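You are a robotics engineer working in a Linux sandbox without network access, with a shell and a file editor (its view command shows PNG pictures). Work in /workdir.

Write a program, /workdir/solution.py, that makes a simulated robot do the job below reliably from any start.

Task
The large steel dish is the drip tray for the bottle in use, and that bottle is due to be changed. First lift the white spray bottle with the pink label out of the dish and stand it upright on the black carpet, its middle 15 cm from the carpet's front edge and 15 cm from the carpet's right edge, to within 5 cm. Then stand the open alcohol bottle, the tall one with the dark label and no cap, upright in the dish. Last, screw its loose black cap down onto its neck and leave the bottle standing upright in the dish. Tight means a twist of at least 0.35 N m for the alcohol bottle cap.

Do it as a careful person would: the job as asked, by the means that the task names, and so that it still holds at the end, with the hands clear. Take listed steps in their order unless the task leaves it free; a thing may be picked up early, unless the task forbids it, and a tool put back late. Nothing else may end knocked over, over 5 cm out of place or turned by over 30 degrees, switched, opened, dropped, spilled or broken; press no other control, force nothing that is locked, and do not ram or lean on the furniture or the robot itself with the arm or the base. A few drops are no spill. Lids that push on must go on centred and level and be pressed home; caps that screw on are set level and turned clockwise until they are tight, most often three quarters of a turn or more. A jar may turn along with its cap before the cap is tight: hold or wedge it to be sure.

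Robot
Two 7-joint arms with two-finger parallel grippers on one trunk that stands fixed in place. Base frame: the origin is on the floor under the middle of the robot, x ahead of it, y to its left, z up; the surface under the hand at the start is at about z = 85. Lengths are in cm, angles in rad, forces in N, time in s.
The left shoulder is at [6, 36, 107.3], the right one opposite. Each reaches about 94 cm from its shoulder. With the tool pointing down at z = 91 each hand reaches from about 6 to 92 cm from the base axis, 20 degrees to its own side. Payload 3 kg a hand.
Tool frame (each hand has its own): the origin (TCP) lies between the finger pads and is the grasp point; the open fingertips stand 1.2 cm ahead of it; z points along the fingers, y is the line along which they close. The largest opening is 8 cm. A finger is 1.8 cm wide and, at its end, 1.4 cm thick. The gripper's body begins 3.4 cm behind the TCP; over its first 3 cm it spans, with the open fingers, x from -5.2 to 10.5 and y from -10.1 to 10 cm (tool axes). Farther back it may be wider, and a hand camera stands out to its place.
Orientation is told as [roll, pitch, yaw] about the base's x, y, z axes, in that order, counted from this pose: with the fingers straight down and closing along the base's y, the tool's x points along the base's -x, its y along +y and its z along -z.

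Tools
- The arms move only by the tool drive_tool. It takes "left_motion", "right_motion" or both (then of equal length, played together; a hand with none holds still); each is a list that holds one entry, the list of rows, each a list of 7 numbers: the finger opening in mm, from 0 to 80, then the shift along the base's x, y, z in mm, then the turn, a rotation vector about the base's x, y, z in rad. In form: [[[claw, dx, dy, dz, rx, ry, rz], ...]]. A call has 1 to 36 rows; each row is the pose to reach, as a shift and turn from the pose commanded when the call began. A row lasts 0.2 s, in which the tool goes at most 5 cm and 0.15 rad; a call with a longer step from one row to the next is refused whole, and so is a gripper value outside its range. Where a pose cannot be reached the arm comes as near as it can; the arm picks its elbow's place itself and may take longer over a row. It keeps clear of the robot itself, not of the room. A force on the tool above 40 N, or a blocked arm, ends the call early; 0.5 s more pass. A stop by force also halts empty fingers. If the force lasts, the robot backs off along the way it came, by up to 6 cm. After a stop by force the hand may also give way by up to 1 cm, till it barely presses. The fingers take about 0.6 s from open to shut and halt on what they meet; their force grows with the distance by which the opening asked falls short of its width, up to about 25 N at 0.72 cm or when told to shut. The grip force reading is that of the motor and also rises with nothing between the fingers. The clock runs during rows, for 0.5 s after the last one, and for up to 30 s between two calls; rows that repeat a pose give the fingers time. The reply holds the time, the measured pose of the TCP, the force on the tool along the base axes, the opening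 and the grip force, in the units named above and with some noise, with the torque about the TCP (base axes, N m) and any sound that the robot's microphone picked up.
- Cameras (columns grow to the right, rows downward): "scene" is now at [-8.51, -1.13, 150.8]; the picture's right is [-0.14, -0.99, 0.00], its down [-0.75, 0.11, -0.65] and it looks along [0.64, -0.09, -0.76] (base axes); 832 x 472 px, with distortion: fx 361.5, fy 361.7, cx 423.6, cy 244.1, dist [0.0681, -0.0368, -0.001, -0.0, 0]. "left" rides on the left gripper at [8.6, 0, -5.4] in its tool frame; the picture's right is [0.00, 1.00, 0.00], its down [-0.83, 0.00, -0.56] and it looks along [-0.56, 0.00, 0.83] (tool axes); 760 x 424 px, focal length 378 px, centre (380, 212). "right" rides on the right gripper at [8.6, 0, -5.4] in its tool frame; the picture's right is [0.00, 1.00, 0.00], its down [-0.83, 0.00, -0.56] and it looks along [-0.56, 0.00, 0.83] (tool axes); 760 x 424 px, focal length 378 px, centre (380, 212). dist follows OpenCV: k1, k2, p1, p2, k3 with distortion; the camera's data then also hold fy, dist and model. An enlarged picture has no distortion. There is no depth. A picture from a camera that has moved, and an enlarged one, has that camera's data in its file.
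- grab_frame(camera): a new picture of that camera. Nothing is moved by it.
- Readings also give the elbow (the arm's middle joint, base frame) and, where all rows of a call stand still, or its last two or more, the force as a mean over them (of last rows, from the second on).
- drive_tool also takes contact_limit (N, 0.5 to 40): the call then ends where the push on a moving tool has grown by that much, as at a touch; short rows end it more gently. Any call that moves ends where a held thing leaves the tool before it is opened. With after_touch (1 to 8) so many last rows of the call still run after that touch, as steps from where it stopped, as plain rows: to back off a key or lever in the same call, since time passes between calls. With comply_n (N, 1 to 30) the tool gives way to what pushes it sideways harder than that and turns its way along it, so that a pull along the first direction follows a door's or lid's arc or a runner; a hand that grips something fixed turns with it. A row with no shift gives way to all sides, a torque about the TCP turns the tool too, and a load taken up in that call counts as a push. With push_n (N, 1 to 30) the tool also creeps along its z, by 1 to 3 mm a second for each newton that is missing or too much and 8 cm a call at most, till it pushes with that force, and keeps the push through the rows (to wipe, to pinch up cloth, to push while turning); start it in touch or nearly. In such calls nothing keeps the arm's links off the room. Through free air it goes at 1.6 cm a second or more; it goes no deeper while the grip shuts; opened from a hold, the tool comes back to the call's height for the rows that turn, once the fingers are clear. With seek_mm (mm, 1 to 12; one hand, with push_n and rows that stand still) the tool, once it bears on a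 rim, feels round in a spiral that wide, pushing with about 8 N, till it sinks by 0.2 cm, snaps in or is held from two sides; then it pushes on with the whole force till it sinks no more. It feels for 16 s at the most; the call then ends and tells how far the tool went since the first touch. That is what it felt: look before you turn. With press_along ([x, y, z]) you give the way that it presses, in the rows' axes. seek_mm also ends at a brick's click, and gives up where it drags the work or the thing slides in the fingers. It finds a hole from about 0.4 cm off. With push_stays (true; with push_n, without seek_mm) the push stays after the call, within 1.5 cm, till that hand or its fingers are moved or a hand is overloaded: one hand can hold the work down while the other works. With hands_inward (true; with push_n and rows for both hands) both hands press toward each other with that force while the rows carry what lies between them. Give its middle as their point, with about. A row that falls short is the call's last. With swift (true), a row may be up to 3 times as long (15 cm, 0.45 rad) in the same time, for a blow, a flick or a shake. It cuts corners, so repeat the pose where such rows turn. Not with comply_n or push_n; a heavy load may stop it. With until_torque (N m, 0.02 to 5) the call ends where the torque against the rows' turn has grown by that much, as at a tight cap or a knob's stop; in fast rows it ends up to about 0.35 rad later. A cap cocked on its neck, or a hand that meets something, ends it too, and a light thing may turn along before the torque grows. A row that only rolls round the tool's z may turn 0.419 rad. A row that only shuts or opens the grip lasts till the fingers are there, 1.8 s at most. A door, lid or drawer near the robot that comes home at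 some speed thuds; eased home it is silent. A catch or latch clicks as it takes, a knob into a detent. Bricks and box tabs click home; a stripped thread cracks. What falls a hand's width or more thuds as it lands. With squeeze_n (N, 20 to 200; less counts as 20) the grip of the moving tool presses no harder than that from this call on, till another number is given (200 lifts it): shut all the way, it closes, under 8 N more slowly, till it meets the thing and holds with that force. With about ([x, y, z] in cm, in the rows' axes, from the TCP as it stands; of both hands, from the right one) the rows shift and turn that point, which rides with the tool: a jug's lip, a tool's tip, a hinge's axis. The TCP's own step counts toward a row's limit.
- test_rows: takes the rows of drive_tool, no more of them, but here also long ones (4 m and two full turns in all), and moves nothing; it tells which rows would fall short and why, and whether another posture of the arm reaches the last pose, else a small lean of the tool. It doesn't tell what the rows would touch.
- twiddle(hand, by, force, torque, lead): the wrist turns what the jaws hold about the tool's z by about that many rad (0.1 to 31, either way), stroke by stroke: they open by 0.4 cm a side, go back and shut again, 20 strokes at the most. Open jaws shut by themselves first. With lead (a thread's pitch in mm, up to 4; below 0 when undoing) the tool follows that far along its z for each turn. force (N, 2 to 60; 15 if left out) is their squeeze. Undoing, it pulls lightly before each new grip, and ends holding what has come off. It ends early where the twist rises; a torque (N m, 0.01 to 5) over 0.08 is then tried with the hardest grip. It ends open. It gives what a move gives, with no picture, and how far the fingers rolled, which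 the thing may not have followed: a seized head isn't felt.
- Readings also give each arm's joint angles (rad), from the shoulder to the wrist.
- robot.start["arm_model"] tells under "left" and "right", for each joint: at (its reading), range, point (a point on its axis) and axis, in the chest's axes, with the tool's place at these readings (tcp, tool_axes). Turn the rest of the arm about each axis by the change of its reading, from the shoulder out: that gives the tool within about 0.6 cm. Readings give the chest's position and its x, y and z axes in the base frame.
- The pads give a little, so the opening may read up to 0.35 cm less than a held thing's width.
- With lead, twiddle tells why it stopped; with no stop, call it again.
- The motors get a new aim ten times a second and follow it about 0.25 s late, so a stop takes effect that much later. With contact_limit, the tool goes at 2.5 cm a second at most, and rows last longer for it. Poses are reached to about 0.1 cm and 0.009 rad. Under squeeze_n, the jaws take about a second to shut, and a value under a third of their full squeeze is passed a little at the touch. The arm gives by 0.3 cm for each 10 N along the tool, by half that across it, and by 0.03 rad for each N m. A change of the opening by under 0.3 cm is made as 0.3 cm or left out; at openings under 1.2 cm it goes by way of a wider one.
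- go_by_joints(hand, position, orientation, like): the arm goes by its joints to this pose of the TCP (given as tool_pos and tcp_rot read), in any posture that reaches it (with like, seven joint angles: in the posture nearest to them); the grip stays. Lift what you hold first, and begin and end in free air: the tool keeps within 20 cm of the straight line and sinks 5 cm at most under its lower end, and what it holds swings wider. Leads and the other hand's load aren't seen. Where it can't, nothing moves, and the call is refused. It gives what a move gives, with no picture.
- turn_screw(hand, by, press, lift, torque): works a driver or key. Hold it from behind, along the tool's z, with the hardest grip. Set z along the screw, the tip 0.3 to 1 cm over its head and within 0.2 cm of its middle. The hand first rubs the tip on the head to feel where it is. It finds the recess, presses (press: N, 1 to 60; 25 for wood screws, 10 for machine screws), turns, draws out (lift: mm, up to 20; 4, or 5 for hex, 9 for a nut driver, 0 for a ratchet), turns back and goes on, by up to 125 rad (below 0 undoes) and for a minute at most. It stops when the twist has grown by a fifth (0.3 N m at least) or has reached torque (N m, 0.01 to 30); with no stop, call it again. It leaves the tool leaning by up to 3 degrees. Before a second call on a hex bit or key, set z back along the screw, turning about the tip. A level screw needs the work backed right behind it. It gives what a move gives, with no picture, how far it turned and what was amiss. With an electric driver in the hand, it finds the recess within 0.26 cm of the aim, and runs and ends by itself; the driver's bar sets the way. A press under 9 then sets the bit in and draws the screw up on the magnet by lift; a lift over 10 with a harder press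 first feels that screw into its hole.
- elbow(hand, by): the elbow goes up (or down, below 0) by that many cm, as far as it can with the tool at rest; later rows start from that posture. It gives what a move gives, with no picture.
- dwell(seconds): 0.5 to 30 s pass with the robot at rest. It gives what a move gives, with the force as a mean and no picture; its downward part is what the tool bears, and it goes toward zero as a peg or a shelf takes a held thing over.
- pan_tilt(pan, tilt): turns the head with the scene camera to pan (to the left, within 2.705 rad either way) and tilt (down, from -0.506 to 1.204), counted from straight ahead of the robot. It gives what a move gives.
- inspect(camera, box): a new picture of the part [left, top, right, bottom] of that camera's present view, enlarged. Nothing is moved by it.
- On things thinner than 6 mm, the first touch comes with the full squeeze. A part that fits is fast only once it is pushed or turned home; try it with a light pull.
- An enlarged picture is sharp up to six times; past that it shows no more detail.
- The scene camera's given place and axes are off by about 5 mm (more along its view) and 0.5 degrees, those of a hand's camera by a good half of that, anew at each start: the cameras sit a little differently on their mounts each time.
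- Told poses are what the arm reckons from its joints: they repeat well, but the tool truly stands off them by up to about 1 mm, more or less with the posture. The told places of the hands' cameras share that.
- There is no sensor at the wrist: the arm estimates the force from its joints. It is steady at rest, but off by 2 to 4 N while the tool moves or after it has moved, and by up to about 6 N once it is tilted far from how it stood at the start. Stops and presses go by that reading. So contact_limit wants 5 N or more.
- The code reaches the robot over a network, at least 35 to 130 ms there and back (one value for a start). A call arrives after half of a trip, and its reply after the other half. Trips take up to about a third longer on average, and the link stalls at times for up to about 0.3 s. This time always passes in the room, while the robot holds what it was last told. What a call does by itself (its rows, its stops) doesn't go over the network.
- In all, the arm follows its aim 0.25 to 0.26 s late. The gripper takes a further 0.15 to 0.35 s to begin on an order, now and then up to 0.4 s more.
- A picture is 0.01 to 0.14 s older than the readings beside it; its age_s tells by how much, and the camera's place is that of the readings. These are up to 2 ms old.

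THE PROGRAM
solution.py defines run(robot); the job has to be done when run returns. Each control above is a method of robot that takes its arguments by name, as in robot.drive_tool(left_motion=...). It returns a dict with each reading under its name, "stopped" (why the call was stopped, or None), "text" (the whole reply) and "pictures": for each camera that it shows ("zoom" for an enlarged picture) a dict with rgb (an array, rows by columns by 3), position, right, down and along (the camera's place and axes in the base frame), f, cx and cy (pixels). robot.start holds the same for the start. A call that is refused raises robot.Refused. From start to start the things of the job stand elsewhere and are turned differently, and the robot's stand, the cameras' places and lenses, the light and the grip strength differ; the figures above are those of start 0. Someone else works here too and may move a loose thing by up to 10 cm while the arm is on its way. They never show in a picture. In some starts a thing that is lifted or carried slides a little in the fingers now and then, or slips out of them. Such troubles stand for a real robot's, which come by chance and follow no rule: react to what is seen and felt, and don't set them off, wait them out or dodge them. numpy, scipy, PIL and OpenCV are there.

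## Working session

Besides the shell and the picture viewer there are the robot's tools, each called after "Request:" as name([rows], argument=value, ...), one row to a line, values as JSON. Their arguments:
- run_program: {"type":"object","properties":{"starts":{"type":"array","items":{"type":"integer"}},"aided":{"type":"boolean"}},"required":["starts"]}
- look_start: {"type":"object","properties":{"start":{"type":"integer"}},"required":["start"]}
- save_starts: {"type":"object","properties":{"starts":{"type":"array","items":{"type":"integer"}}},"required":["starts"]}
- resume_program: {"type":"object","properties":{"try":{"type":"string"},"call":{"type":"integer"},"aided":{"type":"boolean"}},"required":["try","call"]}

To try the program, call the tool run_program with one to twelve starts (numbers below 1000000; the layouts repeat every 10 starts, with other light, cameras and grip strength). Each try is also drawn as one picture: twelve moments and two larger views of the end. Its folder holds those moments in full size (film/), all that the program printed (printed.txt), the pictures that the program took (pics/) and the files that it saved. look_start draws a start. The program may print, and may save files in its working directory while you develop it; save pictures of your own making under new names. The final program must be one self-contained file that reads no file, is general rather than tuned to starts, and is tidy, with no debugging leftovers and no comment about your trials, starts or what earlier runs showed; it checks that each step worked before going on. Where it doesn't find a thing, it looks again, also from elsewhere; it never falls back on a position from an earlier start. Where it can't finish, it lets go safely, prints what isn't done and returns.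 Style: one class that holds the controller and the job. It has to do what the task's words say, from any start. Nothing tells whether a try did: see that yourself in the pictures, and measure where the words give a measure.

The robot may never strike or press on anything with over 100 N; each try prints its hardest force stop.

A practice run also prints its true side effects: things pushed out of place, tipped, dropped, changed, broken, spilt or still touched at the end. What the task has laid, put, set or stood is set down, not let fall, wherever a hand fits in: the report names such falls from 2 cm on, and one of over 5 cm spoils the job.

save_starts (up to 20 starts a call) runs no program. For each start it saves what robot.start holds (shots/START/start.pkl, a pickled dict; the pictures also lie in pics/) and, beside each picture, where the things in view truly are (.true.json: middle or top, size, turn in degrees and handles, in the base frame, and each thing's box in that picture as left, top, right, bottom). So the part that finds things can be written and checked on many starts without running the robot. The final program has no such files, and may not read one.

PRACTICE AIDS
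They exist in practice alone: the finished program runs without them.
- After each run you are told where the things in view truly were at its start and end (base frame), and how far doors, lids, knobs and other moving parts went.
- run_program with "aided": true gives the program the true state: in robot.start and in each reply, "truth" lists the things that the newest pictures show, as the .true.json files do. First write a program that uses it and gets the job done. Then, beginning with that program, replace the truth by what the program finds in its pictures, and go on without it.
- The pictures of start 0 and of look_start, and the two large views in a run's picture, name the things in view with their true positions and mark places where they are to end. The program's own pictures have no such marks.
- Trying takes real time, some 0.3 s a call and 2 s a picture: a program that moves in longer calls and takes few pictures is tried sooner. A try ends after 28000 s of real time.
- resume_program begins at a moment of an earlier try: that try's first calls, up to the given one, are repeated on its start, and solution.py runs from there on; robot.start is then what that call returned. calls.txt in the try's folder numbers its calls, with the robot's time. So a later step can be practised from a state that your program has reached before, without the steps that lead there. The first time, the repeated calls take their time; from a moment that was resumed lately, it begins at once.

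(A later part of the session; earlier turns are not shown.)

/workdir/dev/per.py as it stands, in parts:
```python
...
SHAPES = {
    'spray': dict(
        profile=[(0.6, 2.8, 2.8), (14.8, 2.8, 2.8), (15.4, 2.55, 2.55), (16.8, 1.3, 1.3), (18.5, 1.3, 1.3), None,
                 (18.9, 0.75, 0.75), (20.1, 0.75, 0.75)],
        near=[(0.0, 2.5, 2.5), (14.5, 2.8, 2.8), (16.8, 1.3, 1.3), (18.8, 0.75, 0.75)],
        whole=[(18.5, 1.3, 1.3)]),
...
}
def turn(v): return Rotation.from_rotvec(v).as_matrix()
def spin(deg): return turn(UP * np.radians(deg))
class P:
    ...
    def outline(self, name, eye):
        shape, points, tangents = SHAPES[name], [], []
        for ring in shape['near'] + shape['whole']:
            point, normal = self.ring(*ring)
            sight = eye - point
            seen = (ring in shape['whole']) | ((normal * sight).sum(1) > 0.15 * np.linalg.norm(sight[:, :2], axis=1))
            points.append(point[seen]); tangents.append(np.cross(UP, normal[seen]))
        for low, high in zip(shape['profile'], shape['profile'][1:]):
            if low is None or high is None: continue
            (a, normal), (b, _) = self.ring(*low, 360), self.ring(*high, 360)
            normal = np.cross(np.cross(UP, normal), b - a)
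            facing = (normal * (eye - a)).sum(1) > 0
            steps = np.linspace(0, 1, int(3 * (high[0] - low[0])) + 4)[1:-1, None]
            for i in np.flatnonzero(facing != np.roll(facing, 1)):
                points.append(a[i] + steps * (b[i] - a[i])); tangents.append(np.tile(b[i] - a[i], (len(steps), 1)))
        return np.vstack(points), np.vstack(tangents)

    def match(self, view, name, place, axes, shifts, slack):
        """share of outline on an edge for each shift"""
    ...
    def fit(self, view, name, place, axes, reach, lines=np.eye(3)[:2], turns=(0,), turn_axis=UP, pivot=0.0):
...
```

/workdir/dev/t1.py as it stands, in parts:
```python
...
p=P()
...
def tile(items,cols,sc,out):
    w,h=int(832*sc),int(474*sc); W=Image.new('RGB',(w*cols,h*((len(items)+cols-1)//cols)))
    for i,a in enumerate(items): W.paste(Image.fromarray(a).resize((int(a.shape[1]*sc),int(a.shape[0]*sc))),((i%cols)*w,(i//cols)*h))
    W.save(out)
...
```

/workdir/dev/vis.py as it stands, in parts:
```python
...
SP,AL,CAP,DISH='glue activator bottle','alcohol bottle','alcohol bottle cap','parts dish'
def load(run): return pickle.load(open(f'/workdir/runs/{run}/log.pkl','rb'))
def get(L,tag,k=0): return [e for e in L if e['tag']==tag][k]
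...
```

View /tmp/m.png

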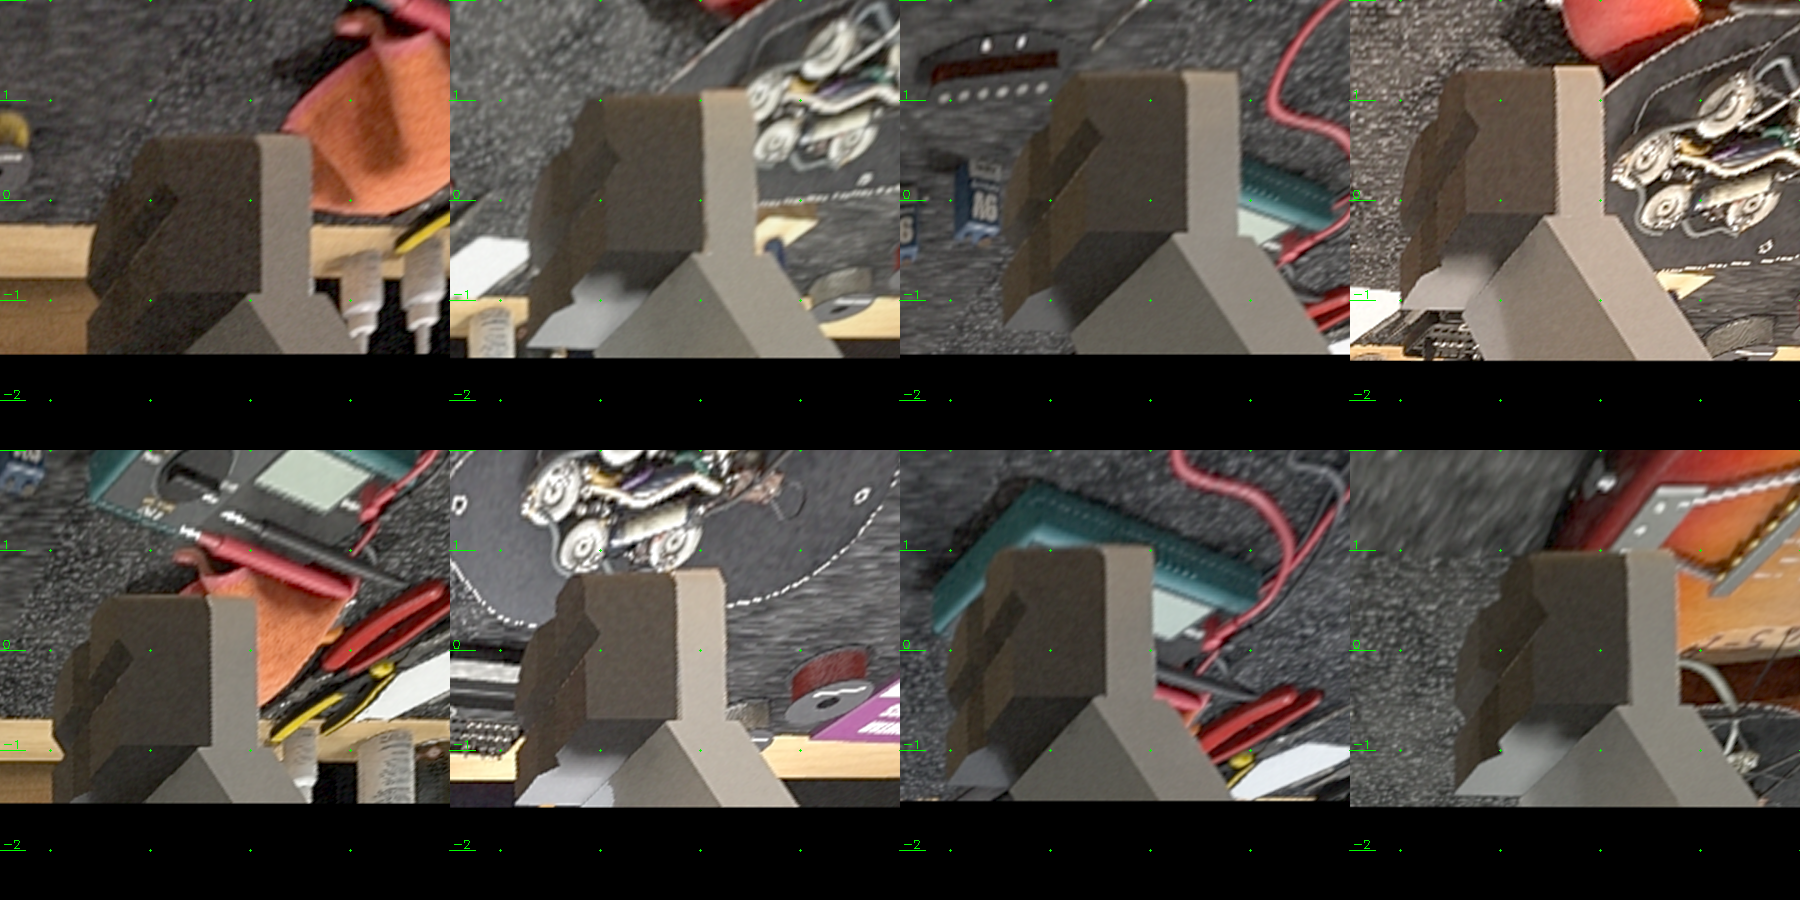

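```bash
cd /workdir/dev; python3 - <<'EOF'
s=open('per.py').read()
s=s.replace("""}
def turn""","""    'fingers': dict(lines=[((0.88, 4.25, 1.08), (0.88, 5.35, 1.08)), ((0.88, 4.95, -0.4), (0.88, 4.92, 0.95)),
                           ((0.88, 5.47, -0.4), (0.88, 5.44, 0.95)), ((0.88, 4.2, -0.52), (0.88, 4.8, -0.52)),
                           ((0.88, 5.0, -0.68), (0.88, 5.55, -1.45)), ((0.88, 5.7, -0.68), (0.88, 6.2, -1.45)),
                           ((0.75, 4.9, -0.55), (-0.4, 4.9, -0.55))]),
}
def turn""")
s=s.replace("""        for ring in shape['near'] + shape['whole']:""","""        for line in shape.get('lines', []):
            for a, b in (np.array(line), np.array(line) * [1, -1, 1]):
                points.append(np.linspace(a, b, 12)); tangents.append(np.tile(b - a, (12, 1)))
        for ring in shape.get('near', []) + shape.get('whole', []):""")
s=s.replace("zip(shape['profile'], shape['profile'][1:])","itertools.pairwise(shape.get('profile', []))")
open('per.py','w').write(s)
EOF
cat > t2.py <<'EOF'
from t1 import *
import per, scipy.optimize as so
runs=[f'006_start{i}' for i in range(1,11)]; Ls=[load(r) for r in runs]
def views():
    for i,L in enumerate(Ls):
        for tag,k,h in(('far_'+SP,0,'right'),('near_'+AL,0,'right'),('placed_'+SP,0,'right'),('far_'+CAP,0,'left'),('neck',2,'left'),('neck',3,'left')):
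            e=get(L,tag,k); yield i,h,e
def toolpose(v):
    A=np.c_[v['right'],v['down'],v['along']]; M=np.array([[0,-0.8266,-0.5628],[1,0,0],[0,-0.5628,0.8266]])
    R=A@M.T; return v['position']-R@[8.6,0,-5.38],R
if __name__=='__main__':
  V=list(views())
  for it in range(3):
    fits=[]; t0=time.time()
    for i,h,e in V:
        o,R=toolpose(e['pic']); pl,_,sc=p.fit(e['pic'],'fingers',o,R,1.0,lines=R.T); fits.append((pl,R,sc,R.T@(pl-o)))
    print(it,np.mean([f[2] for f in fits]),np.min([f[2] for f in fits]),(time.time()-t0)/len(V))
    if it==2: break
    lines=per.SHAPES['fingers']['lines']; new=[]
    for ln in lines:
        ln=np.array(ln); d=ln[1]-ln[0]; n=np.array([0,-d[2],d[1]]) if abs(d[0])<.1 else np.array([0,1,0.]); n=n/np.linalg.norm(n)
        best=(0,)
        for a in np.arange(-.08,.081,.02):
          for b in np.arange(-.08,.081,.02):
            l2=ln+np.array([a*n,b*n]); per.SHAPES['t']=dict(lines=[l2])
            s=np.mean([p.match(e['pic'],'t',f[0],f[1],np.zeros((1,3)),1.5)[0] for (i,h,e),f in zip(V,fits)])
            if s>best[0]: best=(s,l2)
        new.append(best[1].round(2).tolist()); print('  ',round(best[0],2),new[-1])
    per.SHAPES['fingers']['lines']=new
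  D=np.array([f[3] for f in fits]).reshape(20,3,3); print('mean',D.mean((0,1)),'sd',D.mean(1).std(0),'within',D.std(1).mean(0).round(3),np.ptp(D,axis=1).max(0))
EOF
python3 t2.py
```

```text
0 0.6349492529306422 0.532401130312965 0.4989006598790487
   0.68 [[0.88, 4.25, 1.0], [0.88, 5.35, 1.02]]
   0.86 [[0.88, 4.97, -0.4], [0.88, 4.94, 0.95]]
   0.9 [[0.88, 5.47, -0.4], [0.88, 5.44, 0.95]]
   0.72 [[0.88, 4.2, -0.52], [0.88, 4.8, -0.52]]
   0.83 [[0.88, 4.93, -0.73], [0.88, 5.48, -1.5]]
   0.87 [[0.88, 5.7, -0.68], [0.88, 6.2, -1.45]]
   0.62 [[0.75, 4.84, -0.55], [-0.4, 4.82, -0.55]]
1 0.8431648121681851 0.7177491489844986 0.3685117244720459
   0.74 [[0.88, 4.25, 1.0], [0.88, 5.35, 1.02]]
   0.93 [[0.88, 4.97, -0.4], [0.88, 4.94, 0.95]]
   0.91 [[0.88, 5.47, -0.4], [0.88, 5.44, 0.95]]
   0.76 [[0.88, 4.2, -0.52], [0.88, 4.8, -0.52]]
   0.89 [[0.88, 4.95, -0.72], [0.88, 5.46, -1.51]]
   0.87 [[0.88, 5.7, -0.68], [0.88, 6.2, -1.45]]
   0.82 [[0.75, 4.84, -0.55], [-0.4, 4.82, -0.55]]
2 0.8457057133476619 0.7216270083472842 0.3850051999092102
mean [-0.05 -0.08 -0.04] sd [0.3  0.19 0.37] within [0.01 0.   0.01] [0.03 0.01 0.06]
```

```bash
cd /workdir; ls; ls dev runs; cat dev/base.py; cat dev/per.py
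```

```text
dev
pics
runs
shots
solution.py
start0
dev:
base.py
g1.py
g2.py
g3.py
kin.py
mont.py
p1.py
p2.py
p3.py
p4.py
p5.py
per.py
reach.py
t1.py
t2.py
vis.py

runs:
002_start0
003_start0
004_start0
005_start0
006_start1
006_start10
006_start2
006_start3
006_start4
006_start5
006_start6
006_start7
006_start8
006_start9
007_start6
008_start10
import numpy as np, json, pickle
from scipy.spatial.transform import Rotation as Rot
np.set_printoptions(precision=2,suppress=True,linewidth=200)
R0=np.diag([-1.,1.,-1.])
def aim(az,pitch):
    """camera side toward az; pitch 0 = fingers down, 90 = fingers level toward az (degrees)"""
    return Rot.from_euler('yz',[pitch,az-180],degrees=True).as_matrix()@R0
def u(az): return np.array([np.cos(np.radians(az)),np.sin(np.radians(az)),0])
class B:
    def __init__(s,robot):
        s.r=robot; s.s=dict(robot.start); s.grip={h:80 if s.s[h+'_finger_gap']>7.5 else 0 for h in('left','right')}; s.n=0
    def call(s,name,**k):
        r=getattr(s.r,name)(**k); s.s.update(r); s.n+=1
        if r.get('stopped'): print('  STOP',name,r['stopped'])
        for l in r['text'].split('\n'):
            if not l.startswith(('t:','left_','right_','chest','head','taken','left joints','right joints')): print('   >',l)
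        return r
    def pose(s,h):
        return np.array(s.s[h+'_tool_pos']),Rot.from_euler('xyz',s.s[h+'_tcp_rot']).as_matrix()@R0
    def show(s,h,tag=''):
        p,R=s.pose(h)
        print(tag,s.n,'t',s.s['t'],h,p,'z',R[:,2],'F',s.s[h+'_ft_force'],'M',s.s[h+'_moment'],'gap',s.s[h+'_finger_gap'],s.s[h+'_finger_force'],'q',s.s[h+'_joint angles'])
    def move(s,h,p=None,R=None,grip=None,v=3.0,w=0.12,**k):
        p0,Ra=s.pose(h)
        if grip is not None: s.grip[h]=grip
        d=np.zeros(3) if p is None else np.array(p,float)-p0
        rv=np.zeros(3) if R is None else Rot.from_matrix(R@Ra.T).as_rotvec()
        n=int(np.clip(np.ceil(1.5*max(np.linalg.norm(d)/v,np.linalg.norm(rv)/w)),2,36))
        t=np.arange(1,n+1)/n; t=t*t*(3-2*t)
        rows=[[s.grip[h],*(10*d*a),*(rv*a)] for a in t]
        rows=[[float(x) for x in r] for r in rows]
        r=s.call('drive_tool',**{h+'_motion':[rows]},**k)
        return r
    def jaws(s,h,g,n=4,**k):
        s.grip[h]=g
        return s.call('drive_tool',**{h+'_motion':[[[g,0,0,0,0,0,0]]*n]},**k)
    def pic(s,c):
        return s.call('grab_frame',camera=c)['pictures'][c]
    def truth(s):
        t=s.s['truth']
        if isinstance(t,dict): t=t.get('things',t)
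        if not hasattr(s,'T'): s.T={}
        for x in t: s.T[x['name']]=x
        return s.T
    def tell(s,*names):
        T=s.truth()
        for n in names:
            if n in T: print('    truth',n,T[n].get('centre',T[n].get('top')),'yaw',T[n].get('yaw'),'tilt',T[n].get('tilt'))
SP,AL,CAP,DISH='glue activator bottle','alcohol bottle','alcohol bottle cap','parts dish'
import itertools
import cv2
import numpy as np
from scipy.spatial.transform import Rotation

UP = np.array([0.0, 0.0, 1.0])
# profile: (height, half width, corner radius); marks: rings that show as lines, (ring, all round?)
SHAPES = {
    'spray': dict(
        profile=[(0.6, 2.8, 2.8), (14.8, 2.8, 2.8), (15.4, 2.55, 2.55), (16.8, 1.3, 1.3), (18.5, 1.3, 1.3), None,
                 (18.9, 0.75, 0.75), (20.1, 0.75, 0.75)],
        near=[(0.0, 2.5, 2.5), (14.5, 2.8, 2.8), (16.8, 1.3, 1.3), (18.8, 0.75, 0.75)],
        whole=[(18.5, 1.3, 1.3)]),
    'alcohol': dict(
        profile=[(0.3, 2.3, 0.8), (14.4, 2.3, 0.8), (15.3, 1.95, 0.7), (16.7, 1.04, 0.4), (18.4, 1.04, 0.4)],
        near=[(6.3, 2.3, 0.8), (6.55, 2.3, 0.8), (14.1, 2.3, 0.8)],
        whole=[(18.4, 1.04, 0.4)]),
    'neck': dict(profile=[], near=[], whole=[(0.0, 1.04, 0.4), (0.0, 0.92, 0.32)]),
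    'cap': dict(profile=[(0.0, 1.65, 1.65), (1.6, 1.65, 1.65)], near=[(0.0, 1.65, 1.65)], whole=[(1.7, 1.62, 1.62)]),
    'dish': dict(profile=[], near=[], whole=[(4.2, 7.45, 7.45), (4.2, 7.2, 7.2)]),
    'fingers': dict(lines=[((0.88, 4.25, 1.08), (0.88, 5.35, 1.08)), ((0.88, 4.95, -0.4), (0.88, 4.92, 0.95)),
                           ((0.88, 5.47, -0.4), (0.88, 5.44, 0.95)), ((0.88, 4.2, -0.52), (0.88, 4.8, -0.52)),
                           ((0.88, 5.0, -0.68), (0.88, 5.55, -1.45)), ((0.88, 5.7, -0.68), (0.88, 6.2, -1.45)),
                           ((0.75, 4.9, -0.55), (-0.4, 4.9, -0.55))]),
}
def turn(v): return Rotation.from_rotvec(v).as_matrix()
def spin(deg): return turn(UP * np.radians(deg))
class P:
    @staticmethod
    def project(view, points):
        d = np.asarray(points, float) - view['position']
        depth = np.maximum(d @ view['along'], 0.1)
        x, y = d @ view['right'] / depth, d @ view['down'] / depth
        if 'dist' in view:
            r = np.minimum(x * x + y * y, 2.0)
            gain = 1 + view['dist'][0] * r + view['dist'][1] * r * r
            x, y = x * gain, y * gain
        return np.stack([view['cx'] + view['f'] * x, view['cy'] + view.get('fy', view['f']) * y], -1)

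    @staticmethod
    def edge_distances(view):
        if 'edges' not in view:
            image = cv2.GaussianBlur(np.sqrt(view['rgb'].astype(np.float32) + 4), (0, 0), 1.2)
            gx, gy = cv2.Sobel(image, -1, 1, 0), cv2.Sobel(image, -1, 0, 1)
            xx, yy, xy = (gx * gx).sum(2), (gy * gy).sum(2), (gx * gy).sum(2)
            angle = 0.5 * np.arctan2(2 * xy, xx - yy)
            size = np.sqrt(0.5 * (xx + yy + np.hypot(2 * xy, xx - yy)))
            low = max(0.9, 1.8 * np.median(size))
            thin = cv2.Canny(np.int16(100 * size * np.cos(angle)), np.int16(100 * size * np.sin(angle)), 100 * low, 160 * low, L2gradient=True) > 0
            view['thin'] = thin
            view['edges'] = np.stack([cv2.distanceTransform(np.uint8(~(thin & (np.abs(np.sin(angle - k * np.pi / 16)) < 0.25))), cv2.DIST_L2, 5) for k in range(16)])
        return view['edges']

    @staticmethod
    def ring(z, half, corner, count=72):
        a = (np.arange(count) + 0.5) * 2 * np.pi / count
        ray = np.c_[np.cos(a), np.sin(a)]
        core = half - corner
        # The point of a rounded square along each ray is found by repeated projection.
        point = ray * half * 1.2
        for _ in range(4):
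            inner = np.clip(point, -core, core)
            normal = (point - inner) / np.linalg.norm(point - inner, axis=1, keepdims=True)
            edge = inner + corner * normal
            point = ray * np.linalg.norm(edge, axis=1, keepdims=True)
        return np.c_[edge, np.full(count, z)], np.c_[normal, np.zeros(count)]

    def outline(self, name, eye):
        shape, points, tangents = SHAPES[name], [], []
        for line in shape.get('lines', []):
            for a, b in (np.array(line), np.array(line) * [1, -1, 1]):
                points.append(np.linspace(a, b, 12)); tangents.append(np.tile(b - a, (12, 1)))
        for ring in shape.get('near', []) + shape.get('whole', []):
            point, normal = self.ring(*ring)
            sight = eye - point
            seen = (ring in shape['whole']) | ((normal * sight).sum(1) > 0.15 * np.linalg.norm(sight[:, :2], axis=1))
            points.append(point[seen]); tangents.append(np.cross(UP, normal[seen]))
        for low, high in itertools.pairwise(shape.get('profile', [])):
            if low is None or high is None: continue
            (a, normal), (b, _) = self.ring(*low, 360), self.ring(*high, 360)
            normal = np.cross(np.cross(UP, normal), b - a)
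            facing = (normal * (eye - a)).sum(1) > 0
            steps = np.linspace(0, 1, int(3 * (high[0] - low[0])) + 4)[1:-1, None]
            for i in np.flatnonzero(facing != np.roll(facing, 1)):
                points.append(a[i] + steps * (b[i] - a[i])); tangents.append(np.tile(b[i] - a[i], (len(steps), 1)))
        return np.vstack(points), np.vstack(tangents)

    def match(self, view, name, place, axes, shifts, slack):
        """share of outline on an edge for each shift"""
        points, tangents = self.outline(name, axes.T @ (view['position'] - place))
        points, tangents = place + points @ axes.T, tangents @ axes.T
        along = self.project(view, points + 0.01 * tangents) - self.project(view, points)
        bins = np.round((np.arctan2(along[:, 1], along[:, 0]) / np.pi + 0.5) * 16).astype(int) % 16
        edges = self.edge_distances(view)
        col, row = np.moveaxis(self.project(view, points + shifts[:, None]), -1, 0)
        inside = (col > 1) & (col < edges.shape[2] - 1) & (row > 1) & (row < edges.shape[1] - 1)
        gap = edges[bins, np.where(inside, row, 0).astype(int), np.where(inside, col, 0).astype(int)]
        hit = inside / (1 + (gap / slack) ** 2)
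        return hit.sum(1) / np.maximum(inside.sum(1), 0.35 * len(points))

    def fit(self, view, name, place, axes, reach, lines=np.eye(3)[:2], turns=(0,), turn_axis=UP, pivot=0.0):
        place = np.array(place, float)
        pixel = np.linalg.norm(place - view['position']) / view['f']
        def grid(reach, step):
            return np.array(list(itertools.product(*[np.arange(-round(r / step), round(r / step) + 1) * step for r in np.broadcast_to(reach, len(lines))]))) @ lines
        def best(place, angles, shifts, slack):
            found = []
            for angle in angles:
                rot = turn(np.radians(angle) * turn_axis) @ axes
                swing = pivot * (axes[:, 2] - rot[:, 2])
                score = self.match(view, name, place + swing, rot, shifts, slack)
                found.append((score.max(), place + shifts[score.argmax()], angle, swing, rot))
            return max(found, key=lambda f: f[0])
        step = max(2.5 * pixel, np.max(reach) / 25)
        gap = np.ptp(turns) / max(len(turns) - 1, 1)
        score, place, angle, swing, rot = best(place, turns, grid(reach, step), max(1.5, 0.6 * step / pixel))
        for k in range(1, 5):
            step, gap = step / 2, gap / 2
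            score, place, angle, swing, rot = best(place, np.unique(angle + gap * np.arange(-2, 3)), grid(3 * step, step), max(1.5, 0.6 * step / pixel))
        return place + swing, rot, score
```

```bash
cd /workdir; cat dev/p4.py; cat dev/vis.py dev/t1.py dev/t2.py; nproc; free -g
```

```text
class C(B):
    def __init__(s,robot):
        super().__init__(robot); s.last={}; s.held={}; s.log=[]; s.truth()
    def call(s,name,**k):
        r=getattr(s.r,name)(**k); s.s.update(r); s.n+=1
        for l in r['text'].split('\n'):
            if not l.startswith(('t:','left_','right_','chest','head','taken','left joints','right joints')) and 'times; it' not in l and 'changed by as much' not in l: print(s.n,'   >',l[:200])
        T=s.truth(); now={x['name'] for x in r['truth']}
        for n in (SP,AL,CAP,DISH):
            if n not in now: continue
            c=np.array(T[n].get('centre',T[n].get('top'))); h=s.held.get(n)
            if h: p,R=s.pose(h); c=R.T@(c-p)
            v=(h,c,T[n]['yaw'],T[n].get('tilt') or 0)
            o=s.last.get(n)
            if o and o[0]==h and (np.linalg.norm(o[1]-c)>0.3 or abs(o[3]-v[3])>2):
                print(s.n,name,'t',s.s['t'],'CHANGE',n,h,o[1],'->',c,'yaw',o[2],v[2],'tilt',o[3],v[3],'L',s.pose('left')[0],s.s['left_finger_gap'],'R',s.pose('right')[0],s.s['right_finger_gap'],s.s['right_ft_force'])
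                s.last[n]=v
            elif not o or o[0]!=h: s.last[n]=v
        return r
    def shot(s,tag,cam,box=None):
        p=s.pic(cam) if box is None else s.call('inspect',camera=cam,box=[float(x) for x in box])['pictures']['zoom']
        s.log.append(dict(tag=tag,cam=cam,pic=p,truth={k:dict(v) for k,v in s.T.items()},left=s.pose('left'),right=s.pose('right'),gaps=(s.s['left_finger_gap'],s.s['right_finger_gap'])))
        return p
    def zoom(s,tag,pt,w=180):
        p=s.sc; d=np.array(pt)-p['position']; z=d@p['along']; x=p['cx']+p['f']*(d@p['right'])/z; y=p['cy']+p['f']*(d@p['down'])/z
        return s.shot(tag,'scene',[x-w/2,y-w*.285,x+w/2,y+w*.285])
    def at(s,n): return np.array(s.T[n].get('centre',s.T[n].get('top')))
    def take(s,n,zg):
        for k in range(4):
            c=s.at(n)
            az=125 if n==SP else (s.T[n]['yaw']-68)%90+68
            g=np.r_[c[:2],zg]
            p=s.pose('right')[0]
            if p[2]<112: s.move('right',np.r_[p[:2],114])
            s.move('right',np.r_[(g-11*u(az))[:2],115],aim(az,90),grip=80)
            s.move('right',np.r_[(g-11*u(az))[:2],98],aim(az,90),contact_limit=10); s.shot('far_'+n,'right'); s.sc=s.shot('far','scene')
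            if np.linalg.norm(s.at(n)-c)>0.8: continue
            s.move('right',g-6*u(az),aim(az,90),contact_limit=10); s.shot('near_'+n,'right'); 
            if np.linalg.norm(s.at(n)-c)>0.8: continue
            s.move('right',g-0.1*u(az),aim(az,90),v=1.5,contact_limit=8); s.shot('at_'+n,'right')
            if np.linalg.norm(s.at(n)-c)>0.8: s.move('right',g-8*u(az)); continue
            s.jaws('right',0); s.held[n]='right'; s.zoom('held_'+n,c); s.show('right','gripped')
            return az
        raise RuntimeError
    def carry(s,n,h,p,R=None,parts=1,**k):
        p0,Ra=s.pose(h); rv=np.zeros(3) if R is None else Rot.from_matrix(R@Ra.T).as_rotvec()
        for i in range(1,parts+1):
            s.move(h,p0+(p-p0)*i/parts,Rot.from_rotvec(rv*i/parts).as_matrix()@Ra,**k)
            if s.s[h+'_finger_gap']<2:
                print('LOST',n,s.T[n]); s.held[n]=None; s.shot('lost','scene'); s.call('dwell',seconds=2); print(s.T[n]); raise RuntimeError
def job(b):
    b.call('pan_tilt',pan=-0.1,tilt=0.85)
    b.move('left',[48,30,125],aim(180,0)); b.move('right',[48,-35,125],aim(150,0))
    b.sc=b.shot('survey','scene')
    for n in (SP,AL,CAP): b.zoom('z_'+n,b.at(n))
    goal=b.at('black bench carpet')+[-1,-7,0]
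    zg=97.5; az=b.take(SP,zg); p=b.pose('right')[0]
    b.carry(SP,'right',p+[0,0,4],v=1.5); b.shot('lift_'+SP,'right'); b.zoom('lift_'+SP,b.at(SP))
    b.carry(SP,'right',np.r_[goal[:2],zg+4],aim(90,90),parts=3); b.shot('carried_'+SP,'right'); b.zoom('carried_'+SP,b.at(SP))
    b.move('right',np.r_[goal[:2],zg-2.5],v=0.6,contact_limit=6); b.held[SP]=None
    b.jaws('right',80); b.move('right',b.pose('right')[0]-10*u(90)); b.shot('placed_'+SP,'right'); b.sc=b.shot('survey2','scene'); b.zoom('z_'+DISH,b.at(DISH))
    zg=94.3; az=b.take(AL,zg); p=b.pose('right')[0]
    b.carry(AL,'right',p+[0,0,5.4],v=1.5); b.shot('lift_'+AL,'right'); b.sc=b.shot('lifted','scene')
    b.carry(AL,'right',np.r_[b.at(DISH)[:2],zg+5.4],aim(120,90),parts=3); b.zoom('over_'+DISH,b.at(DISH)+[0,0,8])
    b.move('right',np.r_[b.at(DISH)[:2],zg+5.4])
    b.move('right',np.r_[b.at(DISH)[:2],zg-0.5],v=0.6,contact_limit=6); b.held[AL]=None
    b.jaws('right',70); b.shot('stood_'+AL,'right'); b.jaws('right',0); b.sc=b.shot('survey3','scene')
    al=b.at(AL)
    for az,pt,z in((120,34,118),(120,0,113),(210,0,113),(30,0,113)):
        b.move('left',np.r_[al[:2],z],aim(az,0) if pt==0 else aim(az,-pt)); b.shot('neck','left')
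    b.move('left',np.r_[al[:2],118],aim(180,0))
    b.sc=b.shot('survey4','scene')
    for k in range(3):
        c=b.at(CAP)
        b.move('left',np.r_[c[:2],115],aim(180,0))
        b.move('left',np.r_[c[:2],97],aim(180,0)); b.shot('far_'+CAP,'left')
        if np.linalg.norm(b.at(CAP)-c)>0.5: continue
        b.move('left',np.r_[c[:2],90],aim(180,0),grip=55); b.shot('near_'+CAP,'left')
        if np.linalg.norm(b.at(CAP)-c)>0.5: continue
        break
    b.move('left',np.r_[c[:2],86.45],aim(180,0),v=1,contact_limit=8)
    b.jaws('left',0); b.held[CAP]='left'; b.shot('at_'+CAP,'left')
    b.carry(CAP,'left',np.r_[c[:2],113],parts=3); b.shot('lift_'+CAP,'left')
    b.carry(CAP,'left',np.r_[b.at(AL)[:2],113],aim(180,0),parts=2); b.shot('carried_'+CAP,'left')
    b.move('left',b.pose('left')[0]+np.r_[(b.at(AL)-b.at(CAP))[:2],-5.5]); b.shot('over_'+CAP,'left')
def run(robot):
    b=C(robot)
    try: job(b)
    except RuntimeError: print('ABORT')
    finally: pickle.dump(b.log,open('log.pkl','wb'))
import numpy as np, pickle, cv2, glob
from PIL import Image
np.set_printoptions(precision=2,suppress=True,linewidth=200)
SP,AL,CAP,DISH='glue activator bottle','alcohol bottle','alcohol bottle cap','parts dish'
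def load(run): return pickle.load(open(f'/workdir/runs/{run}/log.pkl','rb'))
def get(L,tag,k=0): return [e for e in L if e['tag']==tag][k]
def proj(p,X):
    d=np.asarray(X,float)-p['position']; z=d@p['along']; x=d@p['right']/z; y=d@p['down']/z
    if 'dist' in p:
        k1,k2,p1,p2,k3=p['dist']; r=x*x+y*y; g=1+k1*r+k2*r*r+k3*r**3
        x,y=x*g+2*p1*x*y+p2*(r+2*x*x),y*g+p1*(r+2*y*y)+2*p2*x*y
    return np.stack([p['cx']+p['f']*x,p['cy']+p.get('fy',p['f'])*y],-1)
def at(e,n): t=e['truth'][n]; return np.array(t.get('centre',t.get('top')))
def rectify(p,o,ex,ey,xr,yr,s=40):
    xs=np.arange(xr[0],xr[1],1/s); ys=np.arange(yr[1],yr[0],-1/s)
    X=o+xs[None,:,None]*ex+ys[:,None,None]*ey
    uv=(proj(p,X)-0.5).astype(np.float32)
    im=cv2.remap(p['rgb'],uv[...,0],uv[...,1],cv2.INTER_CUBIC)
    im=np.ascontiguousarray((255*(im/255.)**0.65).astype(np.uint8))
    for y in range(int(np.ceil(yr[0])),int(yr[1])+1):
        r=int((yr[1]-y)*s); cv2.line(im,(0,r),(25,r),(0,255,0),1); cv2.putText(im,str(y),(2,r-2),0,0.4,(0,255,0))
        for c in range(int(np.ceil(xr[0])),int(xr[1])+1): cv2.circle(im,(int((c-xr[0])*s),r),1,(0,255,0) if c else (255,0,0),-1)
    return im
from vis import *
from per import *
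import sys,time
p=P()
def draw(view,name,place,axes,crop=True):
    im=(255*(view['rgb']/255.)**0.7).astype(np.uint8).copy(); im[view['thin']]=(0,120,255)
    X,_=p.outline(name,axes.T@(view['position']-place)); uv=p.project(view,place+X@axes.T)
    for a in uv: cv2.circle(im,(int(a[0]),int(a[1])),1,(0,255,0),-1)
    return im
def tile(items,cols,sc,out):
    w,h=int(832*sc),int(474*sc); W=Image.new('RGB',(w*cols,h*((len(items)+cols-1)//cols)))
    for i,a in enumerate(items): W.paste(Image.fromarray(a).resize((int(a.shape[1]*sc),int(a.shape[0]*sc))),((i%cols)*w,(i//cols)*h))
    W.save(out)
N={'spray':SP,'alcohol':AL,'cap':CAP,'dish':DISH,'neck':AL}
def true(e,name):
    c=at(e,N[name]); t=e['truth'][N[name]]
    c[2]={'dish':c[2]-1.4,'neck':c[2]+9.2,'spray':c[2]-9.25,'alcohol':c[2]-9.2,'cap':c[2]-0.85}[name]
    if name=='cap' and c[2]<85.2: c[2]=85
    return c,t['yaw']
if __name__=='__main__':
  runs=[f'006_start{i}' for i in range(1,11)]; Ls=[load(r) for r in runs]; ims=[]
  rng=np.random.default_rng(0)
  for tag,k,name in [('z_'+SP,0,'spray'),('z_'+AL,0,'alcohol'),('z_'+CAP,0,'cap'),('z_'+SP,0,'dish'),('far_'+SP,0,'spray'),('far_'+SP,0,'dish'),('near_'+SP,0,'spray'),('far_'+AL,0,'alcohol'),('near_'+AL,0,'alcohol'),('neck',1,'neck'),('far_'+CAP,0,'cap'),('near_'+CAP,0,'cap')]:
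    res=[]; t0=time.time()
    for L in Ls:
        e=get(L,tag,k); c,yaw=true(e,name); R=2.5 if name!='neck' else 0.9
        g=c+np.r_[rng.uniform(-1,1,2)*R*0.3,0]
        pl,rot,sc=p.fit(e['pic'],name,g,spin(yaw if name=='neck' else 0),R,turns=np.arange(0,90,7.5) if name=='alcohol' else (0,))
        dy=(np.degrees(np.arctan2(rot[1,0],rot[0,0]))-yaw+45)%90-45
        d=c-e['pic']['position']; d[2]=0; d/=np.linalg.norm(d)
        res.append([(pl-c)@d,(pl-c)@np.cross(UP,d),dy,sc])
        if L is Ls[int(sys.argv[1])]: ims.append(draw(e['pic'],name,pl,rot))
    res=np.array(res); print(tag,name,round((time.time()-t0)/10,2),'\n  range',res[:,0],'\n  lat',res[:,1],'\n  score',res[:,3],*(('\n  yaw',res[:,2]) if name=='alcohol' else ()))
  tile(ims,3,0.75,'/tmp/m.png')
from t1 import *
import per, scipy.optimize as so
runs=[f'006_start{i}' for i in range(1,11)]; Ls=[load(r) for r in runs]
def views():
    for i,L in enumerate(Ls):
        for tag,k,h in(('far_'+SP,0,'right'),('near_'+AL,0,'right'),('placed_'+SP,0,'right'),('far_'+CAP,0,'left'),('neck',2,'left'),('neck',3,'left')):
            e=get(L,tag,k); yield i,h,e
def toolpose(v):
    A=np.c_[v['right'],v['down'],v['along']]; M=np.array([[0,-0.8266,-0.5628],[1,0,0],[0,-0.5628,0.8266]])
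    R=A@M.T; return v['position']-R@[8.6,0,-5.38],R
if __name__=='__main__':
  V=list(views())
  for it in range(3):
    fits=[]; t0=time.time()
    for i,h,e in V:
        o,R=toolpose(e['pic']); pl,_,sc=p.fit(e['pic'],'fingers',o,R,1.0,lines=R.T); fits.append((pl,R,sc,R.T@(pl-o)))
    print(it,np.mean([f[2] for f in fits]),np.min([f[2] for f in fits]),(time.time()-t0)/len(V))
    if it==2: break
    lines=per.SHAPES['fingers']['lines']; new=[]
    for ln in lines:
        ln=np.array(ln); d=ln[1]-ln[0]; n=np.array([0,-d[2],d[1]]) if abs(d[0])<.1 else np.array([0,1,0.]); n=n/np.linalg.norm(n)
        best=(0,)
        for a in np.arange(-.08,.081,.02):
          for b in np.arange(-.08,.081,.02):
            l2=ln+np.array([a*n,b*n]); per.SHAPES['t']=dict(lines=[l2])
            s=np.mean([p.match(e['pic'],'t',f[0],f[1],np.zeros((1,3)),1.5)[0] for (i,h,e),f in zip(V,fits)])
            if s>best[0]: best=(s,l2)
        new.append(best[1].round(2).tolist()); print('  ',round(best[0],2),new[-1])
    per.SHAPES['fingers']['lines']=new
  D=np.array([f[3] for f in fits]).reshape(20,3,3); print('mean',D.mean((0,1)),'sd',D.mean(1).std(0),'within',D.std(1).mean(0).round(3),np.ptp(D,axis=1).max(0))
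2
               total        used        free      shared  buff/cache   available
Mem:               3           0           3           0           0           3
Swap:              0           0           0
```

View /workdir/start0/pics/000_scene.png

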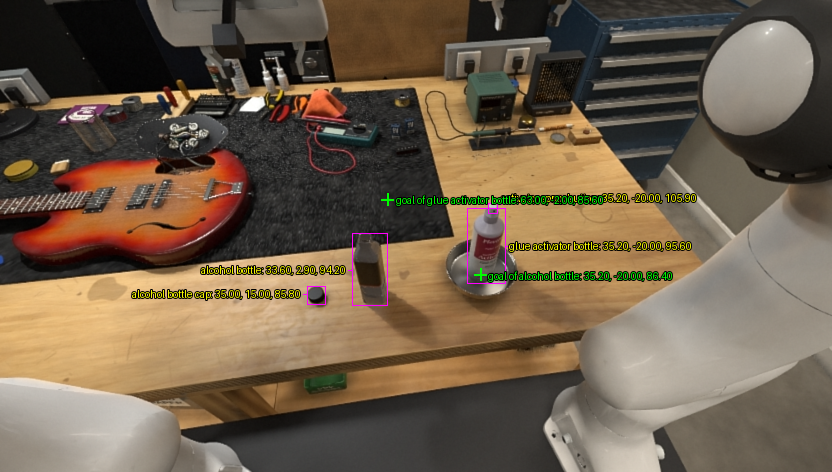

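```bash
cd /workdir/dev; cat kin.py; python -c "
from vis import *
from t1 import tile
ims=[get(load(f'006_start{i}'),'survey')['pic']['rgb'] for i in range(1,11)]
tile(ims[:6],2,1.0,'/tmp/m.png')
"; ls ../shots/0 ../shots/0/pics; cat ../shots/0/pics/*scene.true.json | head -c 3500
```

```text
import numpy as np, pickle
from scipy.spatial.transform import Rotation as Rot
R0=np.diag([-1.,1.,-1.])
def rodr(a,t):
    K=np.array([[0,-a[2],a[1]],[a[2],0,-a[0]],[-a[1],a[0],0]])
    return np.eye(3)+np.sin(t)*K+(1-np.cos(t))*K@K
class Arm:
    def __init__(s,start,side):
        m=start['arm_model'][side]; o=np.array(start['chest position'])
        s.at=np.array(m['at']); s.rng=np.array(m['range']); s.pt=np.array(m['point'])+o
        s.ax=np.array(m['axis']); s.ax/=np.linalg.norm(s.ax,axis=1)[:,None]
        s.tcp=np.array(m['tcp'])+o; s.R=Rot.from_matrix(np.array(m['tool_axes']).T).as_matrix()
    def fk(s,q):
        R=np.eye(3);t=np.zeros(3);P=[];A=[]
        for i in range(7):
            P.append(R@s.pt[i]+t);A.append(R@s.ax[i])
            Ri=rodr(s.ax[i],q[i]-s.at[i]); t=t+R@(s.pt[i]-Ri@s.pt[i]); R=R@Ri
        return R@s.tcp+t,R@s.R,np.array(P),np.array(A)
    def ik(s,p,R,q,it=100,margin=0.05):
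        q=np.array(q,float)
        for k in range(it):
            pp,RR,P,A=s.fk(q)
            e=np.r_[(p-pp)/30,Rot.from_matrix(R@RR.T).as_rotvec()]
            if np.linalg.norm(e)<1e-3: return q,True
            J=np.r_[np.cross(A,pp-P).T/30,A.T]
            dq=J.T@np.linalg.solve(J@J.T+1e-3*np.eye(6),e)
            dq*=min(1,0.4/np.abs(dq).max())
            q=np.clip(q+dq,s.rng[:,0]+margin,s.rng[:,1]-margin)
        return q,False
def side(az,tilt=0,up=1):
    z=np.array([np.cos(az)*np.cos(tilt),np.sin(az)*np.cos(tilt),-np.sin(tilt)])
    y=np.array([np.sin(az),-np.cos(az),0])*up
    return np.c_[np.cross(y,z),y,z]
../shots/0:
pics
start.pkl

../shots/0/pics:
000_left.json
000_left.png
000_left.true.json
000_right.json
000_right.png
000_right.true.json
000_scene.json
000_scene.png
000_scene.true.json
{"time_s": 0.0, "things": [{"name": "glue activator bottle", "centre": [35.2, -20.0, 95.6], "size": [5.6, 5.6, 18.5], "yaw": -90.0, "tilt": 0, "foot_top_z": [86.4, 104.9], "box": [467, 208, 505, 283]}, {"name": "black bench carpet", "top": [64.0, 5.0, 85.6], "size": [34.0, 26.0], "yaw": -90.0}, {"name": "alcohol bottle", "centre": [33.6, 2.9, 94.2], "size": [4.6, 4.6, 18.4], "yaw": 76.0, "tilt": 0, "foot_top_z": [85.0, 103.4], "box": [352, 233, 387, 305]}, {"name": "parts dish", "top": [35.2, -20.0, 86.4], "size": [9.4, 9.4], "yaw": -90.0}, {"name": "activator spray button", "centre": [35.2, -20.0, 105.9], "handles": [[35.2, -20.0, 106.6]], "moves": "slides", "axis": [0.0, 0.0, -1.0], "now": -0.0, "shut_open": [0.0, 0.4], "box": [488, 203, 497, 213]}, {"name": "alcohol bottle cap", "centre": [35.0, 15.0, 85.8], "size": [3.3, 3.3, 1.7], "yaw": -90.0, "tilt": 0, "foot_top_z": [85.0, 86.7], "box": [307, 286, 325, 304]}]}
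```

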